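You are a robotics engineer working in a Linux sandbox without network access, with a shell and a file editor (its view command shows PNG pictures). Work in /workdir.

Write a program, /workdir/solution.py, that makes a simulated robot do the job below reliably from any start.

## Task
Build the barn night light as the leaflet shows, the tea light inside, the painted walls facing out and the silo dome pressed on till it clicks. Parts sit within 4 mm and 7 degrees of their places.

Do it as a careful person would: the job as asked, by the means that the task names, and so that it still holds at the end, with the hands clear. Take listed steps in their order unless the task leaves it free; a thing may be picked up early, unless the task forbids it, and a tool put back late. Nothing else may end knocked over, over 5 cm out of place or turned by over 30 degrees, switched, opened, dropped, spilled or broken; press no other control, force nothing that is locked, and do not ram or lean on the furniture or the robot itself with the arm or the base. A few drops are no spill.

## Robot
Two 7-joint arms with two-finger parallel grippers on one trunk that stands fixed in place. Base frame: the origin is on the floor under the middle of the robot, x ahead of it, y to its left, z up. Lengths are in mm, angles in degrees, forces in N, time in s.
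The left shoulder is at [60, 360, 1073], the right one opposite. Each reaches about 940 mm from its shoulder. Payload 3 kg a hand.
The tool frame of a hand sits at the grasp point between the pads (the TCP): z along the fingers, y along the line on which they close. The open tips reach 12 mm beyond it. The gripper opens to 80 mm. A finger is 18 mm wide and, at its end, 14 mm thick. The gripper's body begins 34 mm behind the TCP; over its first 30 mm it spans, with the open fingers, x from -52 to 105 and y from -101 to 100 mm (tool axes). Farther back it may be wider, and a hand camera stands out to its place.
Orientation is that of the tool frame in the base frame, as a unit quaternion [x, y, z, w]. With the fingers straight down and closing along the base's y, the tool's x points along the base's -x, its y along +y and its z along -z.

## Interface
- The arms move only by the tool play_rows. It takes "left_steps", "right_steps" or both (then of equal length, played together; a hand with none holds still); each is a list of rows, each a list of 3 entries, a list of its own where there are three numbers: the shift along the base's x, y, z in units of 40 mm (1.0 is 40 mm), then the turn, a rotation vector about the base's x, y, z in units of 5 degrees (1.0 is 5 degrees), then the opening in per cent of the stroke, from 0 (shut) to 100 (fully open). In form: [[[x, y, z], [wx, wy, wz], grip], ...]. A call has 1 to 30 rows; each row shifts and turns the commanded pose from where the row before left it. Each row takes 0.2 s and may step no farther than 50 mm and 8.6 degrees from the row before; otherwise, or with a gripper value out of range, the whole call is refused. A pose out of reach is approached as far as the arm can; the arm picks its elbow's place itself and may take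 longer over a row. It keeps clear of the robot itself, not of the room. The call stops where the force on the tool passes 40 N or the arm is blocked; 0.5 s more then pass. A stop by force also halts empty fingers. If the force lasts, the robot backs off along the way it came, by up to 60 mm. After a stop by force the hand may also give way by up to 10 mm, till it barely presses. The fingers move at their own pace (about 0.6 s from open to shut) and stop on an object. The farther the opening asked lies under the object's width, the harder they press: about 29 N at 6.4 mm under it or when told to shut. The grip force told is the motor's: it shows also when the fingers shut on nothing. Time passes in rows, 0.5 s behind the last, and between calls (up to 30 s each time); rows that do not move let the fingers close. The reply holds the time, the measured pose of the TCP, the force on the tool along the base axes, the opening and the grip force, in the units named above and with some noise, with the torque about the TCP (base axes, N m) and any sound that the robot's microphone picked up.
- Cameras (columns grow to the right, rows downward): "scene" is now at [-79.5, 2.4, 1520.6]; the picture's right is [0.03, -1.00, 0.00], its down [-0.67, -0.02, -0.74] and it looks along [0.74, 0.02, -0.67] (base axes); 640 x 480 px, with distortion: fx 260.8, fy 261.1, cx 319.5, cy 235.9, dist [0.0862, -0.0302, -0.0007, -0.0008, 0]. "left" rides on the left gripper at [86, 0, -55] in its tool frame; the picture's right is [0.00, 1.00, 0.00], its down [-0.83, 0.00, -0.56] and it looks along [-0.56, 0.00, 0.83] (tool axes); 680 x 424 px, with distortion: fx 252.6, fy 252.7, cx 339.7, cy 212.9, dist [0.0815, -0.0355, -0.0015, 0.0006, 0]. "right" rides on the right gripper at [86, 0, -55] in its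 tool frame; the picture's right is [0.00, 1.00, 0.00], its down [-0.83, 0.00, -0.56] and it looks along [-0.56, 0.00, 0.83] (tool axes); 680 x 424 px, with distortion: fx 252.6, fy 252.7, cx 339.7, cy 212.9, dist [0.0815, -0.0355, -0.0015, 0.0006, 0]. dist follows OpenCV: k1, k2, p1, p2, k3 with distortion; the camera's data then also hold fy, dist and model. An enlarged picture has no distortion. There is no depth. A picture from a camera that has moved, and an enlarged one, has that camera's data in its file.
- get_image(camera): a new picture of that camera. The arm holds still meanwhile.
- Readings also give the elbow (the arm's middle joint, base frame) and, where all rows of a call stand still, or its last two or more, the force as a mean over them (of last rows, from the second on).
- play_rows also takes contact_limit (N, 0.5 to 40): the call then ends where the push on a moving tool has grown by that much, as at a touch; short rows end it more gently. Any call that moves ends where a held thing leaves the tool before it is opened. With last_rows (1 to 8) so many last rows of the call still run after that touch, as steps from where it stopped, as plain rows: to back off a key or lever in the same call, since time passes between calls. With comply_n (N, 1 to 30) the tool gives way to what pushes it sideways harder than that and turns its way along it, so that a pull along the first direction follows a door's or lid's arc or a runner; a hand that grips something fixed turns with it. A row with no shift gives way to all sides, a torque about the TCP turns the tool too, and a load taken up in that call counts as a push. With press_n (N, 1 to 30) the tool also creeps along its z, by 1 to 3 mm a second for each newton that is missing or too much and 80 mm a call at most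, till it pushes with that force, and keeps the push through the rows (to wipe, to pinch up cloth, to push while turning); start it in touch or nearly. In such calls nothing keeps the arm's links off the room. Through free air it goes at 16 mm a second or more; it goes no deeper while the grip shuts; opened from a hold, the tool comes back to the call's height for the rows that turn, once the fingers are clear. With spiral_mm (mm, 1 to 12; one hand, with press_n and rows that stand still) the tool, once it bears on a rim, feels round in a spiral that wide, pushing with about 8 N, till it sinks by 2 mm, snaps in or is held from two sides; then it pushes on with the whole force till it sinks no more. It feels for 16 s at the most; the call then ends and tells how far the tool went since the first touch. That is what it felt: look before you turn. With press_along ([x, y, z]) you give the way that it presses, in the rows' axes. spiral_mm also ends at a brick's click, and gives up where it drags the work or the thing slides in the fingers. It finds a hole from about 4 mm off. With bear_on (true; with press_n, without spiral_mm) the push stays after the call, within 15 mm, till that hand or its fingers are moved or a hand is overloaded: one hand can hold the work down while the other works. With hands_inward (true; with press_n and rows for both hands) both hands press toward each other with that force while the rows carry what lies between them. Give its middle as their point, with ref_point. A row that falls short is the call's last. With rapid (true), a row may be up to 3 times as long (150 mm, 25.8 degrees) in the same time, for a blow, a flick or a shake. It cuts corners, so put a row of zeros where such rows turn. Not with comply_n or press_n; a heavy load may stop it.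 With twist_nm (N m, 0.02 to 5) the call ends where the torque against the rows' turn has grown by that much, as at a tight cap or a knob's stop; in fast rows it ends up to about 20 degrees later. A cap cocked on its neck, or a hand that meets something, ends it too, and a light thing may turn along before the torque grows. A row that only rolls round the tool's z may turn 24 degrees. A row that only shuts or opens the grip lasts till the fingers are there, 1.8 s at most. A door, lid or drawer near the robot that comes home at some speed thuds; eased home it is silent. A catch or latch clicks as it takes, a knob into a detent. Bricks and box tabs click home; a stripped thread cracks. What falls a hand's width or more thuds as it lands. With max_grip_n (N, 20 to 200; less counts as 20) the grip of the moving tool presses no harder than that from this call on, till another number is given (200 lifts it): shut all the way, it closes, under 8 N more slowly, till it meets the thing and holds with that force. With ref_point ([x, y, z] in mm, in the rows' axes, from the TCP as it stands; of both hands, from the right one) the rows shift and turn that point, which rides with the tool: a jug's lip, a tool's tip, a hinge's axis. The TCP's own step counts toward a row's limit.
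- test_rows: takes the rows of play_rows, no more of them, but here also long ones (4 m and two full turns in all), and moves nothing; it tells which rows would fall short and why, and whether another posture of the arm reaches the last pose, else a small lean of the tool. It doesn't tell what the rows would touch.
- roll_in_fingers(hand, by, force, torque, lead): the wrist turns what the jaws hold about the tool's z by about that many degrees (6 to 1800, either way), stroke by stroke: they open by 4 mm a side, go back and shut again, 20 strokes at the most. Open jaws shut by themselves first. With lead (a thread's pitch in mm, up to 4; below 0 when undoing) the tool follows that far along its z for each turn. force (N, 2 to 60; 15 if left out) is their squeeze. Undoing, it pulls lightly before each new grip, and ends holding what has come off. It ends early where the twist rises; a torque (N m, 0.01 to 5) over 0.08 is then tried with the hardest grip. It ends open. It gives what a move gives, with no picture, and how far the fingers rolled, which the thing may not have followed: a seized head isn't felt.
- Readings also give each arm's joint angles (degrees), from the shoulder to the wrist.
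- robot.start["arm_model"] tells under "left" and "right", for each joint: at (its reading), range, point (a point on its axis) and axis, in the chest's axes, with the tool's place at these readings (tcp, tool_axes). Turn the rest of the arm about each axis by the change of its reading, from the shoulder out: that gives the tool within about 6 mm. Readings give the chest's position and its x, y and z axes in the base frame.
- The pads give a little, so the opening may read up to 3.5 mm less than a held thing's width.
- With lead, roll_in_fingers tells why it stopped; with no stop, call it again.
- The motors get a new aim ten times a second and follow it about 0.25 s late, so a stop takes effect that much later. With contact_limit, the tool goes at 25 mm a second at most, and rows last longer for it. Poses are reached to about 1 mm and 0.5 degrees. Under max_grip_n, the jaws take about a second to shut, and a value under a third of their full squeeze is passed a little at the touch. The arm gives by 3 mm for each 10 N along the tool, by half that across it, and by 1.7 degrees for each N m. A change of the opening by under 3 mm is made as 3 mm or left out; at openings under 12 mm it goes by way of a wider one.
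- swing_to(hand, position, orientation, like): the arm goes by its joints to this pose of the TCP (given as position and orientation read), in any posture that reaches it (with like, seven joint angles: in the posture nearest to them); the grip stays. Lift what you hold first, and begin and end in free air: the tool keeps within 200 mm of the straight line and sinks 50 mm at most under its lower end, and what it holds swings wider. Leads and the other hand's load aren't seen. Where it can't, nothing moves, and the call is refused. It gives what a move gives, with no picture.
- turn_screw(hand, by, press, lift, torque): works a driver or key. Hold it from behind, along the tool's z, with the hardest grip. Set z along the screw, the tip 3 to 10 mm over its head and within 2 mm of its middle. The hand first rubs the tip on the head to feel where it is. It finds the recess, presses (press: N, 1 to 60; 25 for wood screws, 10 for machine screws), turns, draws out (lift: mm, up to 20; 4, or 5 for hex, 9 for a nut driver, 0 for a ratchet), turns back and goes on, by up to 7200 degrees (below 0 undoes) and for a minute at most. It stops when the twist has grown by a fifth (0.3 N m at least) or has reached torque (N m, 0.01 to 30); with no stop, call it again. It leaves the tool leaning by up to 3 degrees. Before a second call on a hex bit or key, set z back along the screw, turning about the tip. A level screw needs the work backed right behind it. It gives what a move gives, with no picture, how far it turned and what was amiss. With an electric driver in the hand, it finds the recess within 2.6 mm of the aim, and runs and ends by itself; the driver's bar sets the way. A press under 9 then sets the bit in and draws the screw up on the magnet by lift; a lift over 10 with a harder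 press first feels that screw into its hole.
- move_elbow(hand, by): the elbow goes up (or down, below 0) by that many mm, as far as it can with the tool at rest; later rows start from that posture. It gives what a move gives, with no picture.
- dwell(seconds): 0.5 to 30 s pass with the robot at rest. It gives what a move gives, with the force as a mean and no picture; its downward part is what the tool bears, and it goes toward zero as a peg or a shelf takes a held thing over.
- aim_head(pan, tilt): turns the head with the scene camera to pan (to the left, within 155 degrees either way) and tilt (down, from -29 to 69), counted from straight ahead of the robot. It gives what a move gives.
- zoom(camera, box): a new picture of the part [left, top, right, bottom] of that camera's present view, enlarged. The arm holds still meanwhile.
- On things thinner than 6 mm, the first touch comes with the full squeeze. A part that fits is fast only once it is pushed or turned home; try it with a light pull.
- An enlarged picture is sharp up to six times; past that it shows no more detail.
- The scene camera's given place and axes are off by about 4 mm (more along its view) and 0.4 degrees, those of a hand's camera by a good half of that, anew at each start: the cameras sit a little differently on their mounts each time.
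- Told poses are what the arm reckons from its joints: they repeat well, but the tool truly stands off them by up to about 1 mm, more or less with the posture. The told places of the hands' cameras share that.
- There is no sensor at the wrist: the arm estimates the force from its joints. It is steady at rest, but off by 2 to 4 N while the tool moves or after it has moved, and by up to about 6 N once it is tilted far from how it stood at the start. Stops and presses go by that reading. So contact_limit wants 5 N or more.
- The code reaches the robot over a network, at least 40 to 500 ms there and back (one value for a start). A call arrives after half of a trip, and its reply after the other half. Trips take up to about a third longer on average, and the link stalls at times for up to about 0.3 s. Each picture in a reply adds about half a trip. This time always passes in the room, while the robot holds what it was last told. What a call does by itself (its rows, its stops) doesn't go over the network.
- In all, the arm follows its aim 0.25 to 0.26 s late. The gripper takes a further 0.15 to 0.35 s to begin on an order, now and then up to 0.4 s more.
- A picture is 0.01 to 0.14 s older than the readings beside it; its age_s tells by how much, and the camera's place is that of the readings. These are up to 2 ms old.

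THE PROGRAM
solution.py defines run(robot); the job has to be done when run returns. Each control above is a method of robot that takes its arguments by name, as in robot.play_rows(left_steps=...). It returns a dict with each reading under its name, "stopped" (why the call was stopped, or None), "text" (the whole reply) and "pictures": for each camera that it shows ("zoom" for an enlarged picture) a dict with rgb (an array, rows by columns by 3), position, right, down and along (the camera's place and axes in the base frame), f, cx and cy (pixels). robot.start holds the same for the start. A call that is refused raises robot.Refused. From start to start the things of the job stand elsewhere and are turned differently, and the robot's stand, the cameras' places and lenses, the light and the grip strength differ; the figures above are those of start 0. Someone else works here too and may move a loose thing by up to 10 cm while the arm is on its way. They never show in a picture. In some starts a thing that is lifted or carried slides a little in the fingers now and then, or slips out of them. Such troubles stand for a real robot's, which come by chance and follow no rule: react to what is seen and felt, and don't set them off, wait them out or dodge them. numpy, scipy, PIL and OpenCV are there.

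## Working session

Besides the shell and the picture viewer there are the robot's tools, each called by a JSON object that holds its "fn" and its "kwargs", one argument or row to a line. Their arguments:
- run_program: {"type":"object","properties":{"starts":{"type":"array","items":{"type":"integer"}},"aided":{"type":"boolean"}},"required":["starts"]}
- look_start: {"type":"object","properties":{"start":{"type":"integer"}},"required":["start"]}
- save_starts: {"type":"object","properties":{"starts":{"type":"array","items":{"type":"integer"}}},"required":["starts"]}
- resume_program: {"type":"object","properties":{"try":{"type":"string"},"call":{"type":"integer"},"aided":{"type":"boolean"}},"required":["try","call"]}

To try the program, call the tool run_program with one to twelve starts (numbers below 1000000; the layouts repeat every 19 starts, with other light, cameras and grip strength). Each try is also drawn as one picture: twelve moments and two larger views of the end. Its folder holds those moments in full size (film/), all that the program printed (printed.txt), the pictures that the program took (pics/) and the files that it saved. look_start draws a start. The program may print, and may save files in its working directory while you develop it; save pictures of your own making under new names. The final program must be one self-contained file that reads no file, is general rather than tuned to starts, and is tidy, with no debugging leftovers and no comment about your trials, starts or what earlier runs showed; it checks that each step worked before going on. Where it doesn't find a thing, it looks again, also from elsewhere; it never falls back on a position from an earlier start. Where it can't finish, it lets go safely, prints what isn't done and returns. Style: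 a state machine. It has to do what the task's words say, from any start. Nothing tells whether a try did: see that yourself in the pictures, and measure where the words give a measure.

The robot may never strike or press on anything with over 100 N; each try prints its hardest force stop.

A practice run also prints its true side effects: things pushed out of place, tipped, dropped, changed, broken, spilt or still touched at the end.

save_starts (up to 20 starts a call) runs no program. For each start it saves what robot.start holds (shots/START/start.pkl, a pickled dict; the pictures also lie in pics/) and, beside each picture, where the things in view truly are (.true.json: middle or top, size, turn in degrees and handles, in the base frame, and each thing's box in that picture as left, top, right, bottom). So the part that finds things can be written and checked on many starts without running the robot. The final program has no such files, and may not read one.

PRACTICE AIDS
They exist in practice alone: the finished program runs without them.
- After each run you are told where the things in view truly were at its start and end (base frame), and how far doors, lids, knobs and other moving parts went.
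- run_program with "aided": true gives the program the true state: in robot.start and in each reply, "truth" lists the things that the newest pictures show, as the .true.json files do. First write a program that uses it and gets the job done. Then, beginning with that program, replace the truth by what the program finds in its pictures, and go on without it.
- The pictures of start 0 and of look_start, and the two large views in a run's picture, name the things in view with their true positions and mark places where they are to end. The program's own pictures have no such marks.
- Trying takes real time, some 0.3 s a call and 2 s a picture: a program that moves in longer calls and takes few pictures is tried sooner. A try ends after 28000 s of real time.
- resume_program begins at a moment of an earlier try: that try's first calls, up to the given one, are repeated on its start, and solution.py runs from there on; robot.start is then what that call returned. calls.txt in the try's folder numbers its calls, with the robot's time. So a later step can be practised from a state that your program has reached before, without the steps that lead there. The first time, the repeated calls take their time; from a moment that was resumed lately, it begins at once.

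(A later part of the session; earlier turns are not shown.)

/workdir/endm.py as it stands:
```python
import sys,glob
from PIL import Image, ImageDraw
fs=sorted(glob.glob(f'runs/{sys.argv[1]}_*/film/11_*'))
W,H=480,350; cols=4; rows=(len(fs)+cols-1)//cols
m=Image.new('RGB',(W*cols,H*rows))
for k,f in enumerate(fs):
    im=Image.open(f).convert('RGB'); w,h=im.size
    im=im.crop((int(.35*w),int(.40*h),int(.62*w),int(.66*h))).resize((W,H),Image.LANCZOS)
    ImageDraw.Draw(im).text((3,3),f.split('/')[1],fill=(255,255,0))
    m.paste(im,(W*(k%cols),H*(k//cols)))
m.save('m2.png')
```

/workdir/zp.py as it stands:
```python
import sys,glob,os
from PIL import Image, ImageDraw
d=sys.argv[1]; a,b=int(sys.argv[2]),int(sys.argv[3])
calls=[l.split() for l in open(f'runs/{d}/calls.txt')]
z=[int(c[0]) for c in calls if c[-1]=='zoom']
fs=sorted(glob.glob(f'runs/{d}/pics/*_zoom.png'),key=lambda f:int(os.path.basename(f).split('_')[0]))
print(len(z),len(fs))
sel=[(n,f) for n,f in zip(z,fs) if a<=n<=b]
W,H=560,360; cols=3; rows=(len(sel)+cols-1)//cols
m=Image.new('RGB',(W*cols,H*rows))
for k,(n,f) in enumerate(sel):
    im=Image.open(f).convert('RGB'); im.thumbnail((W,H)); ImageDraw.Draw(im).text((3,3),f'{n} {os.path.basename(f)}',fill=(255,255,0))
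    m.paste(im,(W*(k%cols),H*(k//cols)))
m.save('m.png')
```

{"fn": "run_program", "kwargs": {
  "starts": [157,158,159,160,161,162,163,164,165,166,167,168]
}}

```text
start 157: the program ran to its end; ended at 1561 s after 619 calls; force stops 0; side effects: none; picture: runs/052_start157/film.png
truly, at the start (base frame, mm): barn base board middle [844.0, 81.0, 801.0], turned -106.0 degrees; barn gable middle [809.0, 471.0, 802.0], turned -88.0 degrees; barn gable middle [813.0, 343.0, 802.0], turned -88.0 degrees; barn side wall middle [739.0, 469.0, 780.0], turned -88.0 degrees; barn side wall middle [743.0, 341.0, 780.0], turned -88.0 degrees; plywood pine middle [668.0, 502.0, 791.0], turned -88.0 degrees; plywood pine middle [674.0, 302.0, 791.0], turned -88.0 degrees; plywood sunflower middle [670.0, 434.0, 782.0], turned -88.0 degrees; plywood sunflower middle [672.0, 370.0, 782.0], turned -88.0 degrees; picket fence middle [604.0, 482.0, 772.0], turned -88.0 degrees; picket fence middle [609.0, 318.0, 772.0], turned -88.0 degrees; battery tea light middle [621.0, -29.0, 757.0], turned -118.0 degrees; barn roof middle [896.0, -213.0, 777.0], turned -95.0 degrees; cupola middle [634.0, 151.0, 754.0], turned -102.0 degrees; heart finial middle [606.0, 400.0, 768.0], turned -88.0 degrees; silo ring middle [623.0, -147.0, 755.0], turned -108.0 degrees
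truly, at the end (base frame, mm): barn base board middle [714.0, 96.0, 801.0], turned -111.0 degrees; barn gable middle [789.0, 105.0, 806.0], turned 69.0 degrees; barn gable middle [706.0, 136.0, 806.0], turned -111.0 degrees; barn side wall middle [763.0, 162.0, 784.0], turned 159.0 degrees; barn side wall middle [732.0, 80.0, 784.0], turned -21.0 degrees; plywood pine middle [814.0, 195.0, 795.0], turned -111.0 degrees; plywood pine middle [720.0, -50.0, 795.0], turned -111.0 degrees; plywood sunflower middle [748.0, 217.0, 786.0], turned -111.0 degrees; plywood sunflower middle [655.0, -19.0, 786.0], turned -111.0 degrees; picket fence middle [626.0, 50.0, 776.0], turned -111.0 degrees; picket fence middle [694.0, 227.0, 776.0], turned -111.0 degrees; battery tea light middle [748.0, 120.0, 775.0], turned -18.0 degrees; barn roof middle [748.0, 121.0, 848.0], turned -111.0 degrees; cupola middle [748.0, 121.0, 890.0], turned -111.0 degrees; heart finial middle [749.0, 121.0, 914.0], turned -111.0 degrees; silo ring middle [716.0, 12.0, 777.0], turned -134.0 degrees
The tea light is on the board.
The front gable is on the board.
Trouble: the cupola faces another way
The back gable is on the board.
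The left wall is on the board.
Trouble: stopped in row 5 (left hand): the held thing left the tool; the commanded pose is now the measured one
The right wall is on the board.
The roof is on the board.
Trouble: stopped in row 8 (right hand): the held thing left the tool; the commanded pose is now the measured one
The cupola is on the roof.
The heart is on the cupola.
The lower white ring is on the board.
The red ring is on the board.
The upper white ring is on the board.
The dome is on the board.
The left sunflower is on the board.
The right sunflower is on the board.
The right pine is on the board.
The left pine is on the board.
Trouble: stopped in row 4 (left hand): the held thing left the tool; the commanded pose is now the measured one
The left fence is on the board.
The right fence is on the board.
All parts are on.

start 158: the program ran to its end; ended at 1228 s after 498 calls; force stops 0; side effects: none; picture: runs/052_start158/film.png
truly, at the start (base frame, mm): barn base board middle [809.0, 30.0, 801.0], turned -82.0 degrees; barn gable middle [835.0, 426.0, 802.0], turned -89.0 degrees; barn gable middle [837.0, 298.0, 802.0], turned -89.0 degrees; barn side wall middle [765.0, 424.0, 780.0], turned -89.0 degrees; barn side wall middle [767.0, 296.0, 780.0], turned -89.0 degrees; plywood pine middle [694.0, 459.0, 791.0], turned -89.0 degrees; plywood pine middle [698.0, 259.0, 791.0], turned -89.0 degrees; plywood sunflower middle [695.0, 391.0, 782.0], turned -89.0 degrees; plywood sunflower middle [697.0, 327.0, 782.0], turned -89.0 degrees; picket fence middle [629.0, 439.0, 772.0], turned -89.0 degrees; picket fence middle [633.0, 275.0, 772.0], turned -89.0 degrees; battery tea light middle [645.0, -112.0, 757.0], turned -95.0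 degrees; barn roof middle [865.0, -289.0, 777.0], turned -94.0 degrees; cupola middle [650.0, 107.0, 754.0], turned -69.0 degrees; heart finial middle [631.0, 357.0, 768.0], turned -89.0 degrees; silo ring middle [602.0, -189.0, 755.0], turned -123.0 degrees
truly, at the end (base frame, mm): barn base board middle [656.0, 74.0, 801.0], turned -91.0 degrees; barn gable middle [722.0, 108.0, 806.0], turned 89.0 degrees; barn gable middle [634.0, 109.0, 806.0], turned -91.0 degrees; barn side wall middle [679.0, 153.0, 784.0], turned 179.0 degrees; barn side wall middle [678.0, 65.0, 784.0], turned -1.0 degrees; plywood pine middle [715.0, 201.0, 795.0], turned -91.0 degrees; plywood pine middle [712.0, -61.0, 795.0], turned -91.0 degrees; plywood sunflower middle [645.0, 199.0, 786.0], turned -91.0 degrees; plywood sunflower middle [640.0, -54.0, 786.0], turned -91.0 degrees; picket fence middle [589.0, 0.0, 776.0], turned -91.0 degrees; picket fence middle [592.0, 190.0, 776.0], turned -91.0 degrees; battery tea light middle [679.0, 108.0, 775.0], turned -127.0 degrees; barn roof middle [679.0, 109.0, 848.0], turned -91.0 degrees; cupola middle [679.0, 108.0, 890.0], turned -91.0 degrees; heart finial middle [679.0, 108.0, 914.0], turned -91.0 degrees; silo ring middle [687.0, -4.0, 837.0], turned -109.0 degrees
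The tea light is on the board.
The front gable is on the board.
The back gable is on the board.
The left wall is on the board.
The right wall is on the board.
The roof is on the board.
The cupola is on the roof.
The heart is on the cupola.
The lower white ring is on the board.
The red ring is on the board.
The upper white ring is on the board.
The dome is on the board.
The left sunflower is on the board.
The right sunflower is on the board.
The right pine is on the board.
The left pine is on the board.
The left fence is on the board.
The right fence is on the board.
All parts are on.

start 159: the program ran to its end; ended at 1482 s after 679 calls; force stops 0; side effects: none; picture: runs/052_start159/film.png
truly, at the start (base frame, mm): barn base board middle [811.0, -53.0, 801.0], turned -99.0 degrees; barn gable middle [848.0, 334.0, 802.0], turned -99.0 degrees; barn gable middle [828.0, 208.0, 802.0], turned -99.0 degrees; barn side wall middle [779.0, 345.0, 780.0], turned -99.0 degrees; barn side wall middle [758.0, 219.0, 780.0], turned -99.0 degrees; plywood pine middle [716.0, 392.0, 791.0], turned -99.0 degrees; plywood pine middle [684.0, 195.0, 791.0], turned -99.0 degrees; plywood sunflower middle [705.0, 325.0, 782.0], turned -99.0 degrees; plywood sunflower middle [694.0, 262.0, 782.0], turned -99.0 degrees; picket fence middle [649.0, 385.0, 772.0], turned -99.0 degrees; picket fence middle [622.0, 223.0, 772.0], turned -99.0 degrees; battery tea light middle [655.0, -92.0, 757.0], turned -64.0 degrees; barn roof middle [822.0, -310.0, 777.0], turned -101.0 degrees; cupola middle [687.0, 123.0, 754.0], turned -95.0 degrees; heart finial middle [635.0, 304.0, 768.0], turned -99.0 degrees; silo ring middle [627.0, -263.0, 755.0], turned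 -111.0 degrees
truly, at the end (base frame, mm): barn base board middle [631.0, 19.0, 801.0], turned -100.0 degrees; barn gable middle [702.0, 42.0, 806.0], turned 80.0 degrees; barn gable middle [615.0, 57.0, 806.0], turned -100.0 degrees; barn side wall middle [666.0, 93.0, 784.0], turned 170.0 degrees; barn side wall middle [651.0, 6.0, 784.0], turned -10.0 degrees; plywood pine middle [710.0, 135.0, 795.0], turned -100.0 degrees; plywood pine middle [665.0, -123.0, 795.0], turned -100.0 degrees; plywood sunflower middle [641.0, 144.0, 786.0], turned -100.0 degrees; plywood sunflower middle [595.0, -105.0, 786.0], turned -100.0 degrees; picket fence middle [553.0, -44.0, 776.0], turned -100.0 degrees; picket fence middle [586.0, 143.0, 776.0], turned -100.0 degrees; battery tea light middle [659.0, 50.0, 775.0], turned -100.0 degrees; barn roof middle [659.0, 49.0, 848.0], turned -100.0 degrees; cupola middle [659.0, 49.0, 890.0], turned -100.0 degrees; heart finial middle [659.0, 48.0, 914.0], turned -100.0 degrees; silo ring middle [649.0, -63.0, 837.0], turned -91.0 degrees
The tea light is on the board.
Trouble: stopped in row 7 (left hand): the held thing left the tool; the commanded pose is now the measured one
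The front gable is on the board.
The back gable is on the board.
The left wall is on the board.
The right wall is on the board.
Trouble: the roof is not where it was
The roof is on the board.
The cupola is on the roof.
The heart is on the cupola.
Trouble: stopped in row 7 (right hand): the held thing left the tool; the commanded pose is now the measured one
The lower white ring is on the board.
Trouble: stopped in row 7 (right hand): the held thing left the tool; the commanded pose is now the measured one
Trouble: stopped in row 6 (right hand): the held thing left the tool; the commanded pose is now the measured one
The red ring is on the board.
The upper white ring is on the board.
The dome is on the board.
The left sunflower is on the board.
The right sunflower is on the board.
Trouble: stopped in row 7 (left hand): the held thing left the tool; the commanded pose is now the measured one
The right pine is on the board.
The left pine is on the board.
The left fence is on the board.
The right fence is on the board.
All parts are on.

start 160: the program ran to its end; ended at 1088 s after 546 calls; force stops 0; side effects: none; picture: runs/052_start160/film.png
truly, at the start (base frame, mm): barn base board middle [775.0, 13.0, 801.0], turned -90.0 degrees; barn gable middle [904.0, 429.0, 802.0], turned -98.0 degrees; barn gable middle [887.0, 302.0, 802.0], turned -98.0 degrees; barn side wall middle [835.0, 438.0, 780.0], turned -98.0 degrees; barn side wall middle [818.0, 311.0, 780.0], turned -98.0 degrees; plywood pine middle [770.0, 483.0, 791.0], turned -98.0 degrees; plywood pine middle [744.0, 285.0, 791.0], turned -98.0 degrees; plywood sunflower middle [761.0, 416.0, 782.0], turned -98.0 degrees; plywood sunflower middle [753.0, 352.0, 782.0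], turned -98.0 degrees; picket fence middle [703.0, 474.0, 772.0], turned -98.0 degrees; picket fence middle [682.0, 311.0, 772.0], turned -98.0 degrees; battery tea light middle [597.0, 18.0, 757.0], turned -110.0 degrees; barn roof middle [895.0, -254.0, 777.0], turned -65.0 degrees; cupola middle [641.0, 140.0, 754.0], turned -100.0 degrees; heart finial middle [693.0, 392.0, 768.0], turned -98.0 degrees; silo ring middle [615.0, -130.0, 755.0], turned -79.0 degrees
truly, at the end (base frame, mm): barn base board middle [692.0, 74.0, 801.0], turned -103.0 degrees; barn gable middle [764.0, 94.0, 806.0], turned 77.0 degrees; barn gable middle [678.0, 113.0, 806.0], turned -103.0 degrees; barn side wall middle [731.0, 146.0, 784.0], turned 167.0 degrees; barn side wall middle [712.0, 60.0, 784.0], turned -13.0 degrees; plywood pine middle [777.0, 187.0, 795.0], turned -102.0 degrees; plywood pine middle [720.0, -69.0, 795.0], turned -103.0 degrees; plywood sunflower middle [708.0, 199.0, 786.0], turned -102.0 degrees; plywood sunflower middle [651.0, -48.0, 786.0], turned -103.0 degrees; picket fence middle [612.0, 15.0, 776.0], turned -102.0 degrees; picket fence middle [653.0, 201.0, 776.0], turned -103.0 degrees; battery tea light middle [722.0, 103.0, 775.0], turned -32.0 degrees; barn roof middle [722.0, 104.0, 848.0], turned -103.0 degrees; cupola middle [722.0, 103.0, 890.0], turned -102.0 degrees; heart finial middle [722.0, 103.0, 914.0], turned -102.0 degrees; silo ring middle [707.0, -9.0, 837.0], turned -62.0 degrees
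The tea light is on the board.
The front gable is on the board.
The back gable is on the board.
The left wall is on the board.
The right wall is on the board.
The roof is on the board.
The cupola is on the roof.
The heart is on the cupola.
Trouble: the lower white ring is not where it was
The lower white ring is on the board.
The red ring is on the board.
The upper white ring is on the board.
The dome is on the board.
The left sunflower is on the board.
The right sunflower is on the board.
The right pine is on the board.
The left pine is on the board.
The left fence is on the board.
The right fence is on the board.
All parts are on.

start 161: the program ran to its end; ended at 1058 s after 502 calls; force stops 0; side effects: none; picture: runs/052_start161/film.png
truly, at the start (base frame, mm): barn base board middle [780.0, -14.0, 801.0], turned -92.0 degrees; barn gable middle [970.0, 350.0, 802.0], turned -106.0 degrees; barn gable middle [935.0, 227.0, 802.0], turned -106.0 degrees; barn side wall middle [903.0, 370.0, 780.0], turned -106.0 degrees; barn side wall middle [867.0, 247.0, 780.0], turned -106.0 degrees; plywood pine middle [846.0, 424.0, 791.0], turned -106.0 degrees; plywood pine middle [790.0, 232.0, 791.0], turned -106.0 degrees; plywood sunflower middle [827.0, 358.0, 782.0], turned -106.0 degrees; plywood sunflower middle [809.0, 297.0, 782.0], turned -106.0 degrees; picket fence middle [778.0, 424.0, 772.0], turned -106.0 degrees; picket fence middle [733.0, 267.0, 772.0], turned -106.0 degrees; battery tea light middle [625.0, -63.0, 757.0], turned -123.0 degrees; barn roof middle [862.0, -284.0, 777.0], turned -105.0 degrees; cupola middle [633.0, 31.0, 754.0], turned -91.0 degrees; heart finial middle [755.0, 346.0, 768.0], turned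 -106.0 degrees; silo ring middle [621.0, -217.0, 755.0], turned -62.0 degrees
truly, at the end (base frame, mm): barn base board middle [660.0, 47.0, 801.0], turned -101.0 degrees; barn gable middle [732.0, 70.0, 806.0], turned 79.0 degrees; barn gable middle [645.0, 86.0, 806.0], turned -101.0 degrees; barn side wall middle [696.0, 121.0, 784.0], turned 169.0 degrees; barn side wall middle [680.0, 34.0, 784.0], turned -11.0 degrees; plywood pine middle [741.0, 163.0, 795.0], turned -100.0 degrees; plywood pine middle [693.0, -95.0, 795.0], turned -100.0 degrees; plywood sunflower middle [671.0, 172.0, 786.0], turned -100.0 degrees; plywood sunflower middle [623.0, -76.0, 786.0], turned -100.0 degrees; picket fence middle [582.0, -15.0, 776.0], turned -100.0 degrees; picket fence middle [616.0, 172.0, 776.0], turned -100.0 degrees; battery tea light middle [689.0, 77.0, 775.0], turned -178.0 degrees; barn roof middle [689.0, 77.0, 848.0], turned -100.0 degrees; cupola middle [689.0, 78.0, 890.0], turned -100.0 degrees; heart finial middle [689.0, 78.0, 914.0], turned -100.0 degrees; silo ring middle [678.0, -36.0, 777.0], turned -27.0 degrees
The tea light is on the board.
The front gable is on the board.
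The back gable is on the board.
The left wall is on the board.
The right wall is on the board.
The roof is on the board.
The cupola is on the roof.
The heart is on the cupola.
The lower white ring is on the board.
The red ring is on the board.
The upper white ring is on the board.
The dome is on the board.
The left sunflower is on the board.
The right sunflower is on the board.
The right pine is on the board.
The left pine is on the board.
The left fence is on the board.
The right fence is on the board.
All parts are on.

start 162: the program ran to its end; ended at 1245 s after 617 calls; force stops 0; side effects: none; picture: runs/052_start162/film.png
truly, at the start (base frame, mm): barn base board middle [811.0, -72.0, 801.0], turned -114.0 degrees; barn gable middle [856.0, 316.0, 802.0], turned -97.0 degrees; barn gable middle [840.0, 189.0, 802.0], turned -97.0 degrees; barn side wall middle [787.0, 325.0, 780.0], turned -97.0 degrees; barn side wall middle [771.0, 198.0, 780.0], turned -97.0 degrees; plywood pine middle [722.0, 370.0, 791.0], turned -97.0 degrees; plywood pine middle [697.0, 171.0, 791.0], turned -97.0 degrees; plywood sunflower middle [713.0, 302.0, 782.0], turned -97.0 degrees; plywood sunflower middle [705.0, 239.0, 782.0], turned -97.0 degrees; picket fence middle [655.0, 360.0, 772.0], turned -97.0 degrees; picket fence middle [635.0, 197.0, 772.0], turned -97.0 degrees; battery tea light middle [593.0, -116.0, 757.0], turned -98.0 degrees; barn roof middle [817.0, -380.0, 777.0], turned -95.0 degrees; cupola middle [610.0, -59.0, 754.0], turned -117.0 degrees; heart finial middle [645.0, 278.0, 768.0], turned -97.0 degrees; silo ring middle [593.0, -236.0, 755.0], turned -86.0 degrees
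truly, at the end (base frame, mm): barn base board middle [667.0, -24.0, 801.0], turned -121.0 degrees; barn gable middle [742.0, -29.0, 806.0], turned 59.0 degrees; barn gable middle [666.0, 17.0, 806.0], turned -121.0 degrees; barn side wall middle [727.0, 32.0, 784.0], turned 149.0 degrees; barn side wall middle [681.0, -44.0, 784.0], turned -32.0 degrees; plywood pine middle [783.0, 55.0, 795.0], turned -121.0 degrees; plywood pine middle [647.0, -169.0, 795.0], turned -121.0 degrees; plywood sunflower middle [722.0, 89.0, 786.0], turned -121.0 degrees; plywood sunflower middle [588.0, -127.0, 786.0], turned -121.0 degrees; picket fence middle [572.0, -54.0, 776.0], turned -121.0 degrees; picket fence middle [670.0, 108.0, 776.0], turned -121.0 degrees; battery tea light middle [705.0, -6.0, 775.0], turned 171.0 degrees; barn roof middle [705.0, -6.0, 848.0], turned -121.0 degrees; cupola middle [705.0, -6.0, 890.0], turned -121.0 degrees; heart finial middle [705.0, -6.0, 914.0], turned -121.0 degrees; silo ring middle [654.0, -108.0, 837.0], turned -73.0 degrees
The tea light is on the board.
Trouble: the cupola faces another way
The front gable is on the board.
The back gable is on the board.
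The left wall is on the board.
Trouble: stopped in row 4 (left hand): the held thing left the tool; the commanded pose is now the measured one
The right wall is on the board.
The roof is on the board.
The cupola is on the roof.
The heart is on the cupola.
The lower white ring is on the board.
The red ring is on the board.
The upper white ring is on the board.
The dome is on the board.
The left sunflower is on the board.
The right sunflower is on the board.
The right pine is on the board.
The left pine is on the board.
The left fence is on the board.
The right fence is on the board.
All parts are on.

start 163: the program ran to its end; ended at 1085 s after 536 calls; force stops 0; side effects: none; picture: runs/052_start163/film.png
truly, at the start (base frame, mm): barn base board middle [783.0, 52.0, 801.0], turned -78.0 degrees; barn gable middle [818.0, 432.0, 802.0], turned -101.0 degrees; barn gable middle [794.0, 307.0, 802.0], turned -101.0 degrees; barn side wall middle [750.0, 446.0, 780.0], turned -101.0 degrees; barn side wall middle [725.0, 320.0, 780.0], turned -101.0 degrees; plywood pine middle [688.0, 495.0, 791.0], turned -101.0 degrees; plywood pine middle [649.0, 298.0, 791.0], turned -101.0 degrees; plywood sunflower middle [675.0, 428.0, 782.0], turned -101.0 degrees; plywood sunflower middle [663.0, 365.0, 782.0], turned -101.0 degrees; picket fence middle [621.0, 489.0, 772.0], turned -101.0 degrees; picket fence middle [589.0, 329.0, 772.0], turned -101.0 degrees; battery tea light middle [611.0, 11.0, 757.0], turned -97.0 degrees; barn roof middle [926.0, -205.0, 777.0], turned -100.0 degrees; cupola middle [592.0, 86.0, 754.0], turned -90.0 degrees; heart finial middle [605.0, 409.0, 768.0], turned -101.0 degrees; silo ring middle [593.0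, -165.0, 755.0], turned -122.0 degrees
truly, at the end (base frame, mm): barn base board middle [669.0, 91.0, 801.0], turned -90.0 degrees; barn gable middle [735.0, 126.0, 806.0], turned 90.0 degrees; barn gable middle [647.0, 126.0, 806.0], turned -90.0 degrees; barn side wall middle [691.0, 170.0, 784.0], turned 180.0 degrees; barn side wall middle [691.0, 82.0, 784.0], turned 0.0 degrees; plywood pine middle [727.0, 219.0, 795.0], turned -90.0 degrees; plywood pine middle [727.0, -43.0, 795.0], turned -90.0 degrees; plywood sunflower middle [657.0, 216.0, 786.0], turned -90.0 degrees; plywood sunflower middle [655.0, -37.0, 786.0], turned -90.0 degrees; picket fence middle [603.0, 16.0, 776.0], turned -90.0 degrees; picket fence middle [603.0, 206.0, 776.0], turned -90.0 degrees; battery tea light middle [692.0, 125.0, 775.0], turned -97.0 degrees; barn roof middle [692.0, 126.0, 848.0], turned -90.0 degrees; cupola middle [691.0, 127.0, 890.0], turned -90.0 degrees; heart finial middle [691.0, 127.0, 914.0], turned -90.0 degrees; silo ring middle [701.0, 13.0, 837.0], turned -107.0 degrees
The tea light is on the board.
The front gable is on the board.
The back gable is on the board.
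The left wall is on the board.
The right wall is on the board.
Trouble: the roof is not where it was
The roof is on the board.
The cupola is on the roof.
The heart is on the cupola.
The lower white ring is on the board.
The red ring is on the board.
The upper white ring is on the board.
The dome is on the board.
The left sunflower is on the board.
The right sunflower is on the board.
The right pine is on the board.
The left pine is on the board.
Trouble: stopped in row 10 (left hand): the held thing left the tool; the commanded pose is now the measured one
The left fence is on the board.
The right fence is on the board.
All parts are on.

start 164: the program ran to its end; ended at 1220 s after 530 calls; force stops 0; side effects: none; picture: runs/052_start164/film.png
truly, at the start (base frame, mm): barn base board middle [788.0, 106.0, 801.0], turned -79.0 degrees; barn gable middle [884.0, 525.0, 802.0], turned -87.0 degrees; barn gable middle [891.0, 397.0, 802.0], turned -87.0 degrees; barn side wall middle [814.0, 521.0, 780.0], turned -87.0 degrees; barn side wall middle [821.0, 393.0, 780.0], turned -87.0 degrees; plywood pine middle [742.0, 553.0, 791.0], turned -87.0 degrees; plywood pine middle [753.0, 353.0, 791.0], turned -87.0 degrees; plywood sunflower middle [746.0, 485.0, 782.0], turned -87.0 degrees; plywood sunflower middle [749.0, 421.0, 782.0], turned -87.0 degrees; picket fence middle [678.0, 532.0, 772.0], turned -87.0 degrees; picket fence middle [687.0, 368.0, 772.0], turned -87.0 degrees; battery tea light middle [625.0, 65.0, 757.0], turned -119.0 degrees; barn roof middle [886.0, -157.0, 777.0], turned -44.0 degrees; cupola middle [628.0, 138.0, 754.0], turned -85.0 degrees; heart finial middle [682.0, 450.0, 768.0], turned -87.0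 degrees; silo ring middle [652.0, -20.0, 755.0], turned -64.0 degrees
truly, at the end (base frame, mm): barn base board middle [689.0, 129.0, 801.0], turned -91.0 degrees; barn gable middle [756.0, 164.0, 806.0], turned 89.0 degrees; barn gable middle [667.0, 165.0, 806.0], turned -91.0 degrees; barn side wall middle [712.0, 208.0, 784.0], turned 179.0 degrees; barn side wall middle [711.0, 120.0, 784.0], turned -1.0 degrees; plywood pine middle [749.0, 257.0, 795.0], turned -91.0 degrees; plywood pine middle [746.0, -5.0, 795.0], turned -91.0 degrees; plywood sunflower middle [679.0, 255.0, 786.0], turned -91.0 degrees; plywood sunflower middle [674.0, 2.0, 786.0], turned -90.0 degrees; picket fence middle [622.0, 55.0, 776.0], turned -91.0 degrees; picket fence middle [624.0, 245.0, 776.0], turned -91.0 degrees; battery tea light middle [712.0, 163.0, 775.0], turned -120.0 degrees; barn roof middle [712.0, 164.0, 848.0], turned -91.0 degrees; cupola middle [713.0, 164.0, 890.0], turned -90.0 degrees; heart finial middle [713.0, 163.0, 914.0], turned -90.0 degrees; silo ring middle [720.0, 50.0, 777.0], turned -35.0 degrees
The tea light is on the board.
The front gable is on the board.
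The back gable is on the board.
The left wall is on the board.
The right wall is on the board.
The roof is on the board.
The cupola is on the roof.
The heart is on the cupola.
The lower white ring is on the board.
The red ring is on the board.
The upper white ring is on the board.
The dome is on the board.
The left sunflower is on the board.
The right sunflower is on the board.
The right pine is on the board.
The left pine is on the board.
The left fence is on the board.
The right fence is on the board.
All parts are on.

start 165: the program ran to its end; ended at 1296 s after 541 calls; force stops 0; side effects: none; picture: runs/052_start165/film.png
truly, at the start (base frame, mm): barn base board middle [766.0, 22.0, 801.0], turned -83.0 degrees; barn gable middle [810.0, 443.0, 802.0], turned -84.0 degrees; barn gable middle [823.0, 316.0, 802.0], turned -84.0 degrees; barn side wall middle [740.0, 436.0, 780.0], turned -84.0 degrees; barn side wall middle [754.0, 309.0, 780.0], turned -84.0 degrees; plywood pine middle [667.0, 464.0, 791.0], turned -84.0 degrees; plywood pine middle [688.0, 265.0, 791.0], turned -84.0 degrees; plywood sunflower middle [674.0, 397.0, 782.0], turned -84.0 degrees; plywood sunflower middle [681.0, 333.0, 782.0], turned -84.0 degrees; picket fence middle [604.0, 440.0, 772.0], turned -84.0 degrees; picket fence middle [621.0, 276.0, 772.0], turned -84.0 degrees; battery tea light middle [616.0, -67.0, 757.0], turned -101.0 degrees; barn roof middle [838.0, -240.0, 777.0], turned -107.0 degrees; cupola middle [589.0, 122.0, 754.0], turned -116.0 degrees; heart finial middle [613.0, 358.0, 768.0], turned -84.0 degrees; silo ring middle [581.0, -178.0, 755.0], turned -64.0 degrees
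truly, at the end (base frame, mm): barn base board middle [656.0, 68.0, 801.0], turned -93.0 degrees; barn gable middle [724.0, 100.0, 806.0], turned 87.0 degrees; barn gable middle [635.0, 104.0, 806.0], turned -93.0 degrees; barn side wall middle [682.0, 146.0, 784.0], turned 177.0 degrees; barn side wall middle [678.0, 58.0, 784.0], turned -3.0 degrees; plywood pine middle [721.0, 193.0, 795.0], turned -93.0 degrees; plywood pine middle [707.0, -69.0, 795.0], turned -94.0 degrees; plywood sunflower middle [651.0, 194.0, 786.0], turned -93.0 degrees; plywood sunflower middle [635.0, -59.0, 786.0], turned -93.0 degrees; picket fence middle [586.0, -3.0, 776.0], turned -93.0 degrees; picket fence middle [596.0, 186.0, 776.0], turned 87.0 degrees; battery tea light middle [680.0, 101.0, 775.0], turned -91.0 degrees; barn roof middle [680.0, 102.0, 848.0], turned -93.0 degrees; cupola middle [680.0, 102.0, 890.0], turned -93.0 degrees; heart finial middle [680.0, 103.0, 914.0], turned -94.0 degrees; silo ring middle [684.0, -11.0, 837.0], turned -53.0 degrees
Trouble: the tea light is not where it was
The tea light is on the board.
The front gable is on the board.
The back gable is on the board.
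The left wall is on the board.
The right wall is on the board.
The roof is on the board.
The cupola is on the roof.
The heart is on the cupola.
The lower white ring is on the board.
The red ring is on the board.
The upper white ring is on the board.
The dome is on the board.
The left sunflower is on the board.
The right sunflower is on the board.
The right pine is on the board.
The left pine is on the board.
Trouble: stopped in row 5 (left hand): the held thing left the tool; the commanded pose is now the measured one
The left fence is on the board.
The right fence is on the board.
All parts are on.

start 166: the program ran to its end; ended at 1146 s after 551 calls; force stops 0; side effects: none; picture: runs/052_start166/film.png
truly, at the start (base frame, mm): barn base board middle [814.0, 88.0, 801.0], turned -78.0 degrees; barn gable middle [883.0, 491.0, 802.0], turned -82.0 degrees; barn gable middle [900.0, 365.0, 802.0], turned -82.0 degrees; barn side wall middle [813.0, 482.0, 780.0], turned -82.0 degrees; barn side wall middle [831.0, 355.0, 780.0], turned -82.0 degrees; plywood pine middle [739.0, 508.0, 791.0], turned -82.0 degrees; plywood pine middle [766.0, 310.0, 791.0], turned -82.0 degrees; plywood sunflower middle [748.0, 441.0, 782.0], turned -82.0 degrees; plywood sunflower middle [757.0, 377.0, 782.0], turned -82.0 degrees; picket fence middle [677.0, 482.0, 772.0], turned -82.0 degrees; picket fence middle [699.0, 319.0, 772.0], turned -82.0 degrees; battery tea light middle [629.0, 28.0, 757.0], turned -72.0 degrees; barn roof middle [882.0, -186.0, 777.0], turned -90.0 degrees; cupola middle [611.0, 105.0, 754.0], turned -90.0 degrees; heart finial middle [688.0, 400.0, 768.0], turned -82.0 degrees; silo ring middle [668.0, -111.0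, 755.0], turned -99.0 degrees
truly, at the end (base frame, mm): barn base board middle [683.0, 114.0, 801.0], turned -93.0 degrees; barn gable middle [751.0, 146.0, 806.0], turned 87.0 degrees; barn gable middle [663.0, 150.0, 806.0], turned -93.0 degrees; barn side wall middle [709.0, 192.0, 784.0], turned 177.0 degrees; barn side wall middle [704.0, 104.0, 784.0], turned -3.0 degrees; plywood pine middle [747.0, 239.0, 795.0], turned -93.0 degrees; plywood pine middle [735.0, -23.0, 795.0], turned -93.0 degrees; plywood sunflower middle [678.0, 239.0, 786.0], turned -93.0 degrees; plywood sunflower middle [663.0, -13.0, 786.0], turned -93.0 degrees; picket fence middle [614.0, 43.0, 776.0], turned -93.0 degrees; picket fence middle [623.0, 232.0, 776.0], turned -93.0 degrees; battery tea light middle [708.0, 148.0, 775.0], turned -1.0 degrees; barn roof middle [707.0, 148.0, 848.0], turned -93.0 degrees; cupola middle [708.0, 147.0, 890.0], turned -93.0 degrees; heart finial middle [708.0, 147.0, 914.0], turned -94.0 degrees; silo ring middle [712.0, 35.0, 837.0], turned -80.0 degrees
The tea light is on the board.
The front gable is on the board.
Trouble: the upper white ring is not where it was
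The back gable is on the board.
The left wall is on the board.
The right wall is on the board.
The roof is on the board.
The cupola is on the roof.
The heart is on the cupola.
The lower white ring is on the board.
The red ring is on the board.
The upper white ring is on the board.
The dome is on the board.
The left sunflower is on the board.
The right sunflower is on the board.
The right pine is on the board.
The left pine is on the board.
The left fence is on the board.
The right fence is on the board.
All parts are on.

start 167: the program ran to its end; ended at 1291 s after 519 calls; force stops 0; side effects: none; picture: runs/052_start167/film.png
truly, at the start (base frame, mm): barn base board middle [762.0, 26.0, 801.0], turned -83.0 degrees; barn gable middle [960.0, 407.0, 802.0], turned -117.0 degrees; barn gable middle [902.0, 293.0, 802.0], turned -117.0 degrees; barn side wall middle [898.0, 438.0, 780.0], turned -117.0 degrees; barn side wall middle [840.0, 324.0, 780.0], turned -117.0 degrees; plywood pine middle [852.0, 502.0, 791.0], turned -117.0 degrees; plywood pine middle [761.0, 324.0, 791.0], turned -117.0 degrees; plywood sunflower middle [821.0, 442.0, 782.0], turned -117.0 degrees; plywood sunflower middle [792.0, 384.0, 782.0], turned -117.0 degrees; picket fence middle [786.0, 516.0, 772.0], turned -117.0 degrees; picket fence middle [711.0, 369.0, 772.0], turned -117.0 degrees; battery tea light middle [602.0, -57.0, 757.0], turned -79.0 degrees; barn roof middle [941.0, -237.0, 777.0], turned -101.0 degrees; cupola middle [600.0, 148.0, 754.0], turned -86.0 degrees; heart finial middle [749.0, 442.0, 768.0], turned -117.0 degrees; silo ring middle [596.0, -150.0, 755.0], turned -120.0 degrees
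truly, at the end (base frame, mm): barn base board middle [674.0, 86.0, 801.0], turned -95.0 degrees; barn gable middle [743.0, 116.0, 806.0], turned 85.0 degrees; barn gable middle [655.0, 123.0, 806.0], turned -95.0 degrees; barn side wall middle [702.0, 163.0, 784.0], turned 175.0 degrees; barn side wall middle [695.0, 75.0, 784.0], turned -5.0 degrees; plywood pine middle [742.0, 209.0, 795.0], turned -95.0 degrees; plywood pine middle [720.0, -52.0, 795.0], turned -95.0 degrees; plywood sunflower middle [672.0, 212.0, 786.0], turned -95.0 degrees; plywood sunflower middle [649.0, -40.0, 786.0], turned -95.0 degrees; picket fence middle [601.0, 18.0, 776.0], turned -95.0 degrees; picket fence middle [618.0, 206.0, 776.0], turned -95.0 degrees; battery tea light middle [699.0, 119.0, 775.0], turned -70.0 degrees; barn roof middle [698.0, 119.0, 848.0], turned -95.0 degrees; cupola middle [698.0, 119.0, 890.0], turned -95.0 degrees; heart finial middle [698.0, 118.0, 914.0], turned -95.0 degrees; silo ring middle [699.0, 5.0, 837.0], turned -109.0 degrees
The tea light is on the board.
The front gable is on the board.
The back gable is on the board.
The left wall is on the board.
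The right wall is on the board.
The roof is on the board.
The cupola is on the roof.
The heart is on the cupola.
The lower white ring is on the board.
The red ring is on the board.
The upper white ring is on the board.
The dome is on the board.
The left sunflower is on the board.
The right sunflower is on the board.
The right pine is on the board.
The left pine is on the board.
The left fence is on the board.
The right fence is on the board.
All parts are on.

start 168: the program ran to its end; ended at 1201 s after 585 calls; force stops 0; side effects: none; picture: runs/052_start168/film.png
truly, at the start (base frame, mm): barn base board middle [823.0, 11.0, 801.0], turned -92.0 degrees; barn gable middle [827.0, 443.0, 802.0], turned -77.0 degrees; barn gable middle [855.0, 318.0, 802.0], turned -77.0 degrees; barn side wall middle [759.0, 428.0, 780.0], turned -77.0 degrees; barn side wall middle [787.0, 303.0, 780.0], turned -77.0 degrees; plywood pine middle [683.0, 448.0, 791.0], turned -77.0 degrees; plywood pine middle [727.0, 253.0, 791.0], turned -77.0 degrees; plywood sunflower middle [698.0, 381.0, 782.0], turned -77.0 degrees; plywood sunflower middle [712.0, 319.0, 782.0], turned -77.0 degrees; picket fence middle [623.0, 416.0, 772.0], turned -77.0 degrees; picket fence middle [659.0, 256.0, 772.0], turned -77.0 degrees; battery tea light middle [674.0, -5.0, 757.0], turned -96.0 degrees; barn roof middle [868.0, -262.0, 777.0], turned -70.0 degrees; cupola middle [609.0, 70.0, 754.0], turned -93.0 degrees; heart finial middle [641.0, 336.0, 768.0], turned -77.0 degrees; silo ring middle [631.0, -78.0, 755.0], turned -69.0 degrees
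truly, at the end (base frame, mm): barn base board middle [644.0, 49.0, 801.0], turned -93.0 degrees; barn gable middle [712.0, 81.0, 806.0], turned 87.0 degrees; barn gable middle [623.0, 85.0, 806.0], turned -93.0 degrees; barn side wall middle [669.0, 127.0, 784.0], turned 177.0 degrees; barn side wall middle [666.0, 39.0, 784.0], turned -3.0 degrees; plywood pine middle [707.0, 174.0, 795.0], turned -93.0 degrees; plywood pine middle [696.0, -87.0, 795.0], turned -93.0 degrees; plywood sunflower middle [638.0, 175.0, 786.0], turned -92.0 degrees; plywood sunflower middle [624.0, -78.0, 786.0], turned -92.0 degrees; picket fence middle [574.0, -23.0, 776.0], turned -93.0 degrees; picket fence middle [583.0, 167.0, 776.0], turned -93.0 degrees; battery tea light middle [668.0, 83.0, 775.0], turned -143.0 degrees; barn roof middle [667.0, 83.0, 848.0], turned -93.0 degrees; cupola middle [667.0, 83.0, 890.0], turned -93.0 degrees; heart finial middle [667.0, 83.0, 914.0], turned -93.0 degrees; silo ring middle [672.0, -30.0, 837.0], turned -32.0 degrees
The tea light is on the board.
The front gable is on the board.
The back gable is on the board.
The left wall is on the board.
The right wall is on the board.
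Trouble: stopped in row 5 (right hand): the held thing left the tool; the commanded pose is now the measured one
The roof is on the board.
The cupola is on the roof.
The heart is on the cupola.
The lower white ring is on the board.
The red ring is on the board.
Trouble: stopped in row 5 (right hand): the held thing left the tool; the commanded pose is now the measured one
The upper white ring is on the board.
The dome is on the board.
The left sunflower is on the board.
The right sunflower is on the board.
The right pine is on the board.
The left pine is on the board.
The left fence is on the board.
The right fence is on the board.
All parts are on.
```

```bash
cd /workdir && md5sum solution.py solution_v10_final.py runs/052_start157/solution.py runs/052_start168/solution.py
for d in runs/052_*; do echo "$d slips $(grep -c 'left the tool\|losing its hold\|slipped out' $d/printed.txt) other $(grep Trouble $d/printed.txt | grep -vc 'left the tool') | $(tail -1 $d/printed.txt)"; done
python3 endm.py 052
grep -nE "^import|^from|open\(|pickle|truth|imwrite|\.save\(|sleep" solution.py
n=$(wc -l < runs/052_start165/calls.txt); python3 zp.py 052_start165 $((n-32)) $n
```

```text
b41c047921211dbde41fb5de0659a605  solution.py
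b41c047921211dbde41fb5de0659a605  solution_v10_final.py
b41c047921211dbde41fb5de0659a605  runs/052_start157/solution.py
b41c047921211dbde41fb5de0659a605  runs/052_start168/solution.py
runs/052_start157 slips 3 other 1 | All parts are on.
runs/052_start158 slips 0 other 0 | All parts are on.
runs/052_start159 slips 5 other 1 | All parts are on.
runs/052_start160 slips 0 other 1 | All parts are on.
runs/052_start161 slips 0 other 0 | All parts are on.
runs/052_start162 slips 1 other 1 | All parts are on.
runs/052_start163 slips 1 other 1 | All parts are on.
runs/052_start164 slips 0 other 0 | All parts are on.
runs/052_start165 slips 1 other 1 | All parts are on.
runs/052_start166 slips 0 other 1 | All parts are on.
runs/052_start167 slips 0 other 0 | All parts are on.
runs/052_start168 slips 2 other 0 | All parts are on.
11:import itertools
12:from dataclasses import dataclass, replace
14:import cv2
15:import numpy as np
16:from scipy.ndimage import gaussian_filter1d, maximum_filter
17:from scipy.optimize import least_squares
18:from scipy.spatial import ConvexHull
19:from scipy.spatial.transform import Rotation
119 119
```

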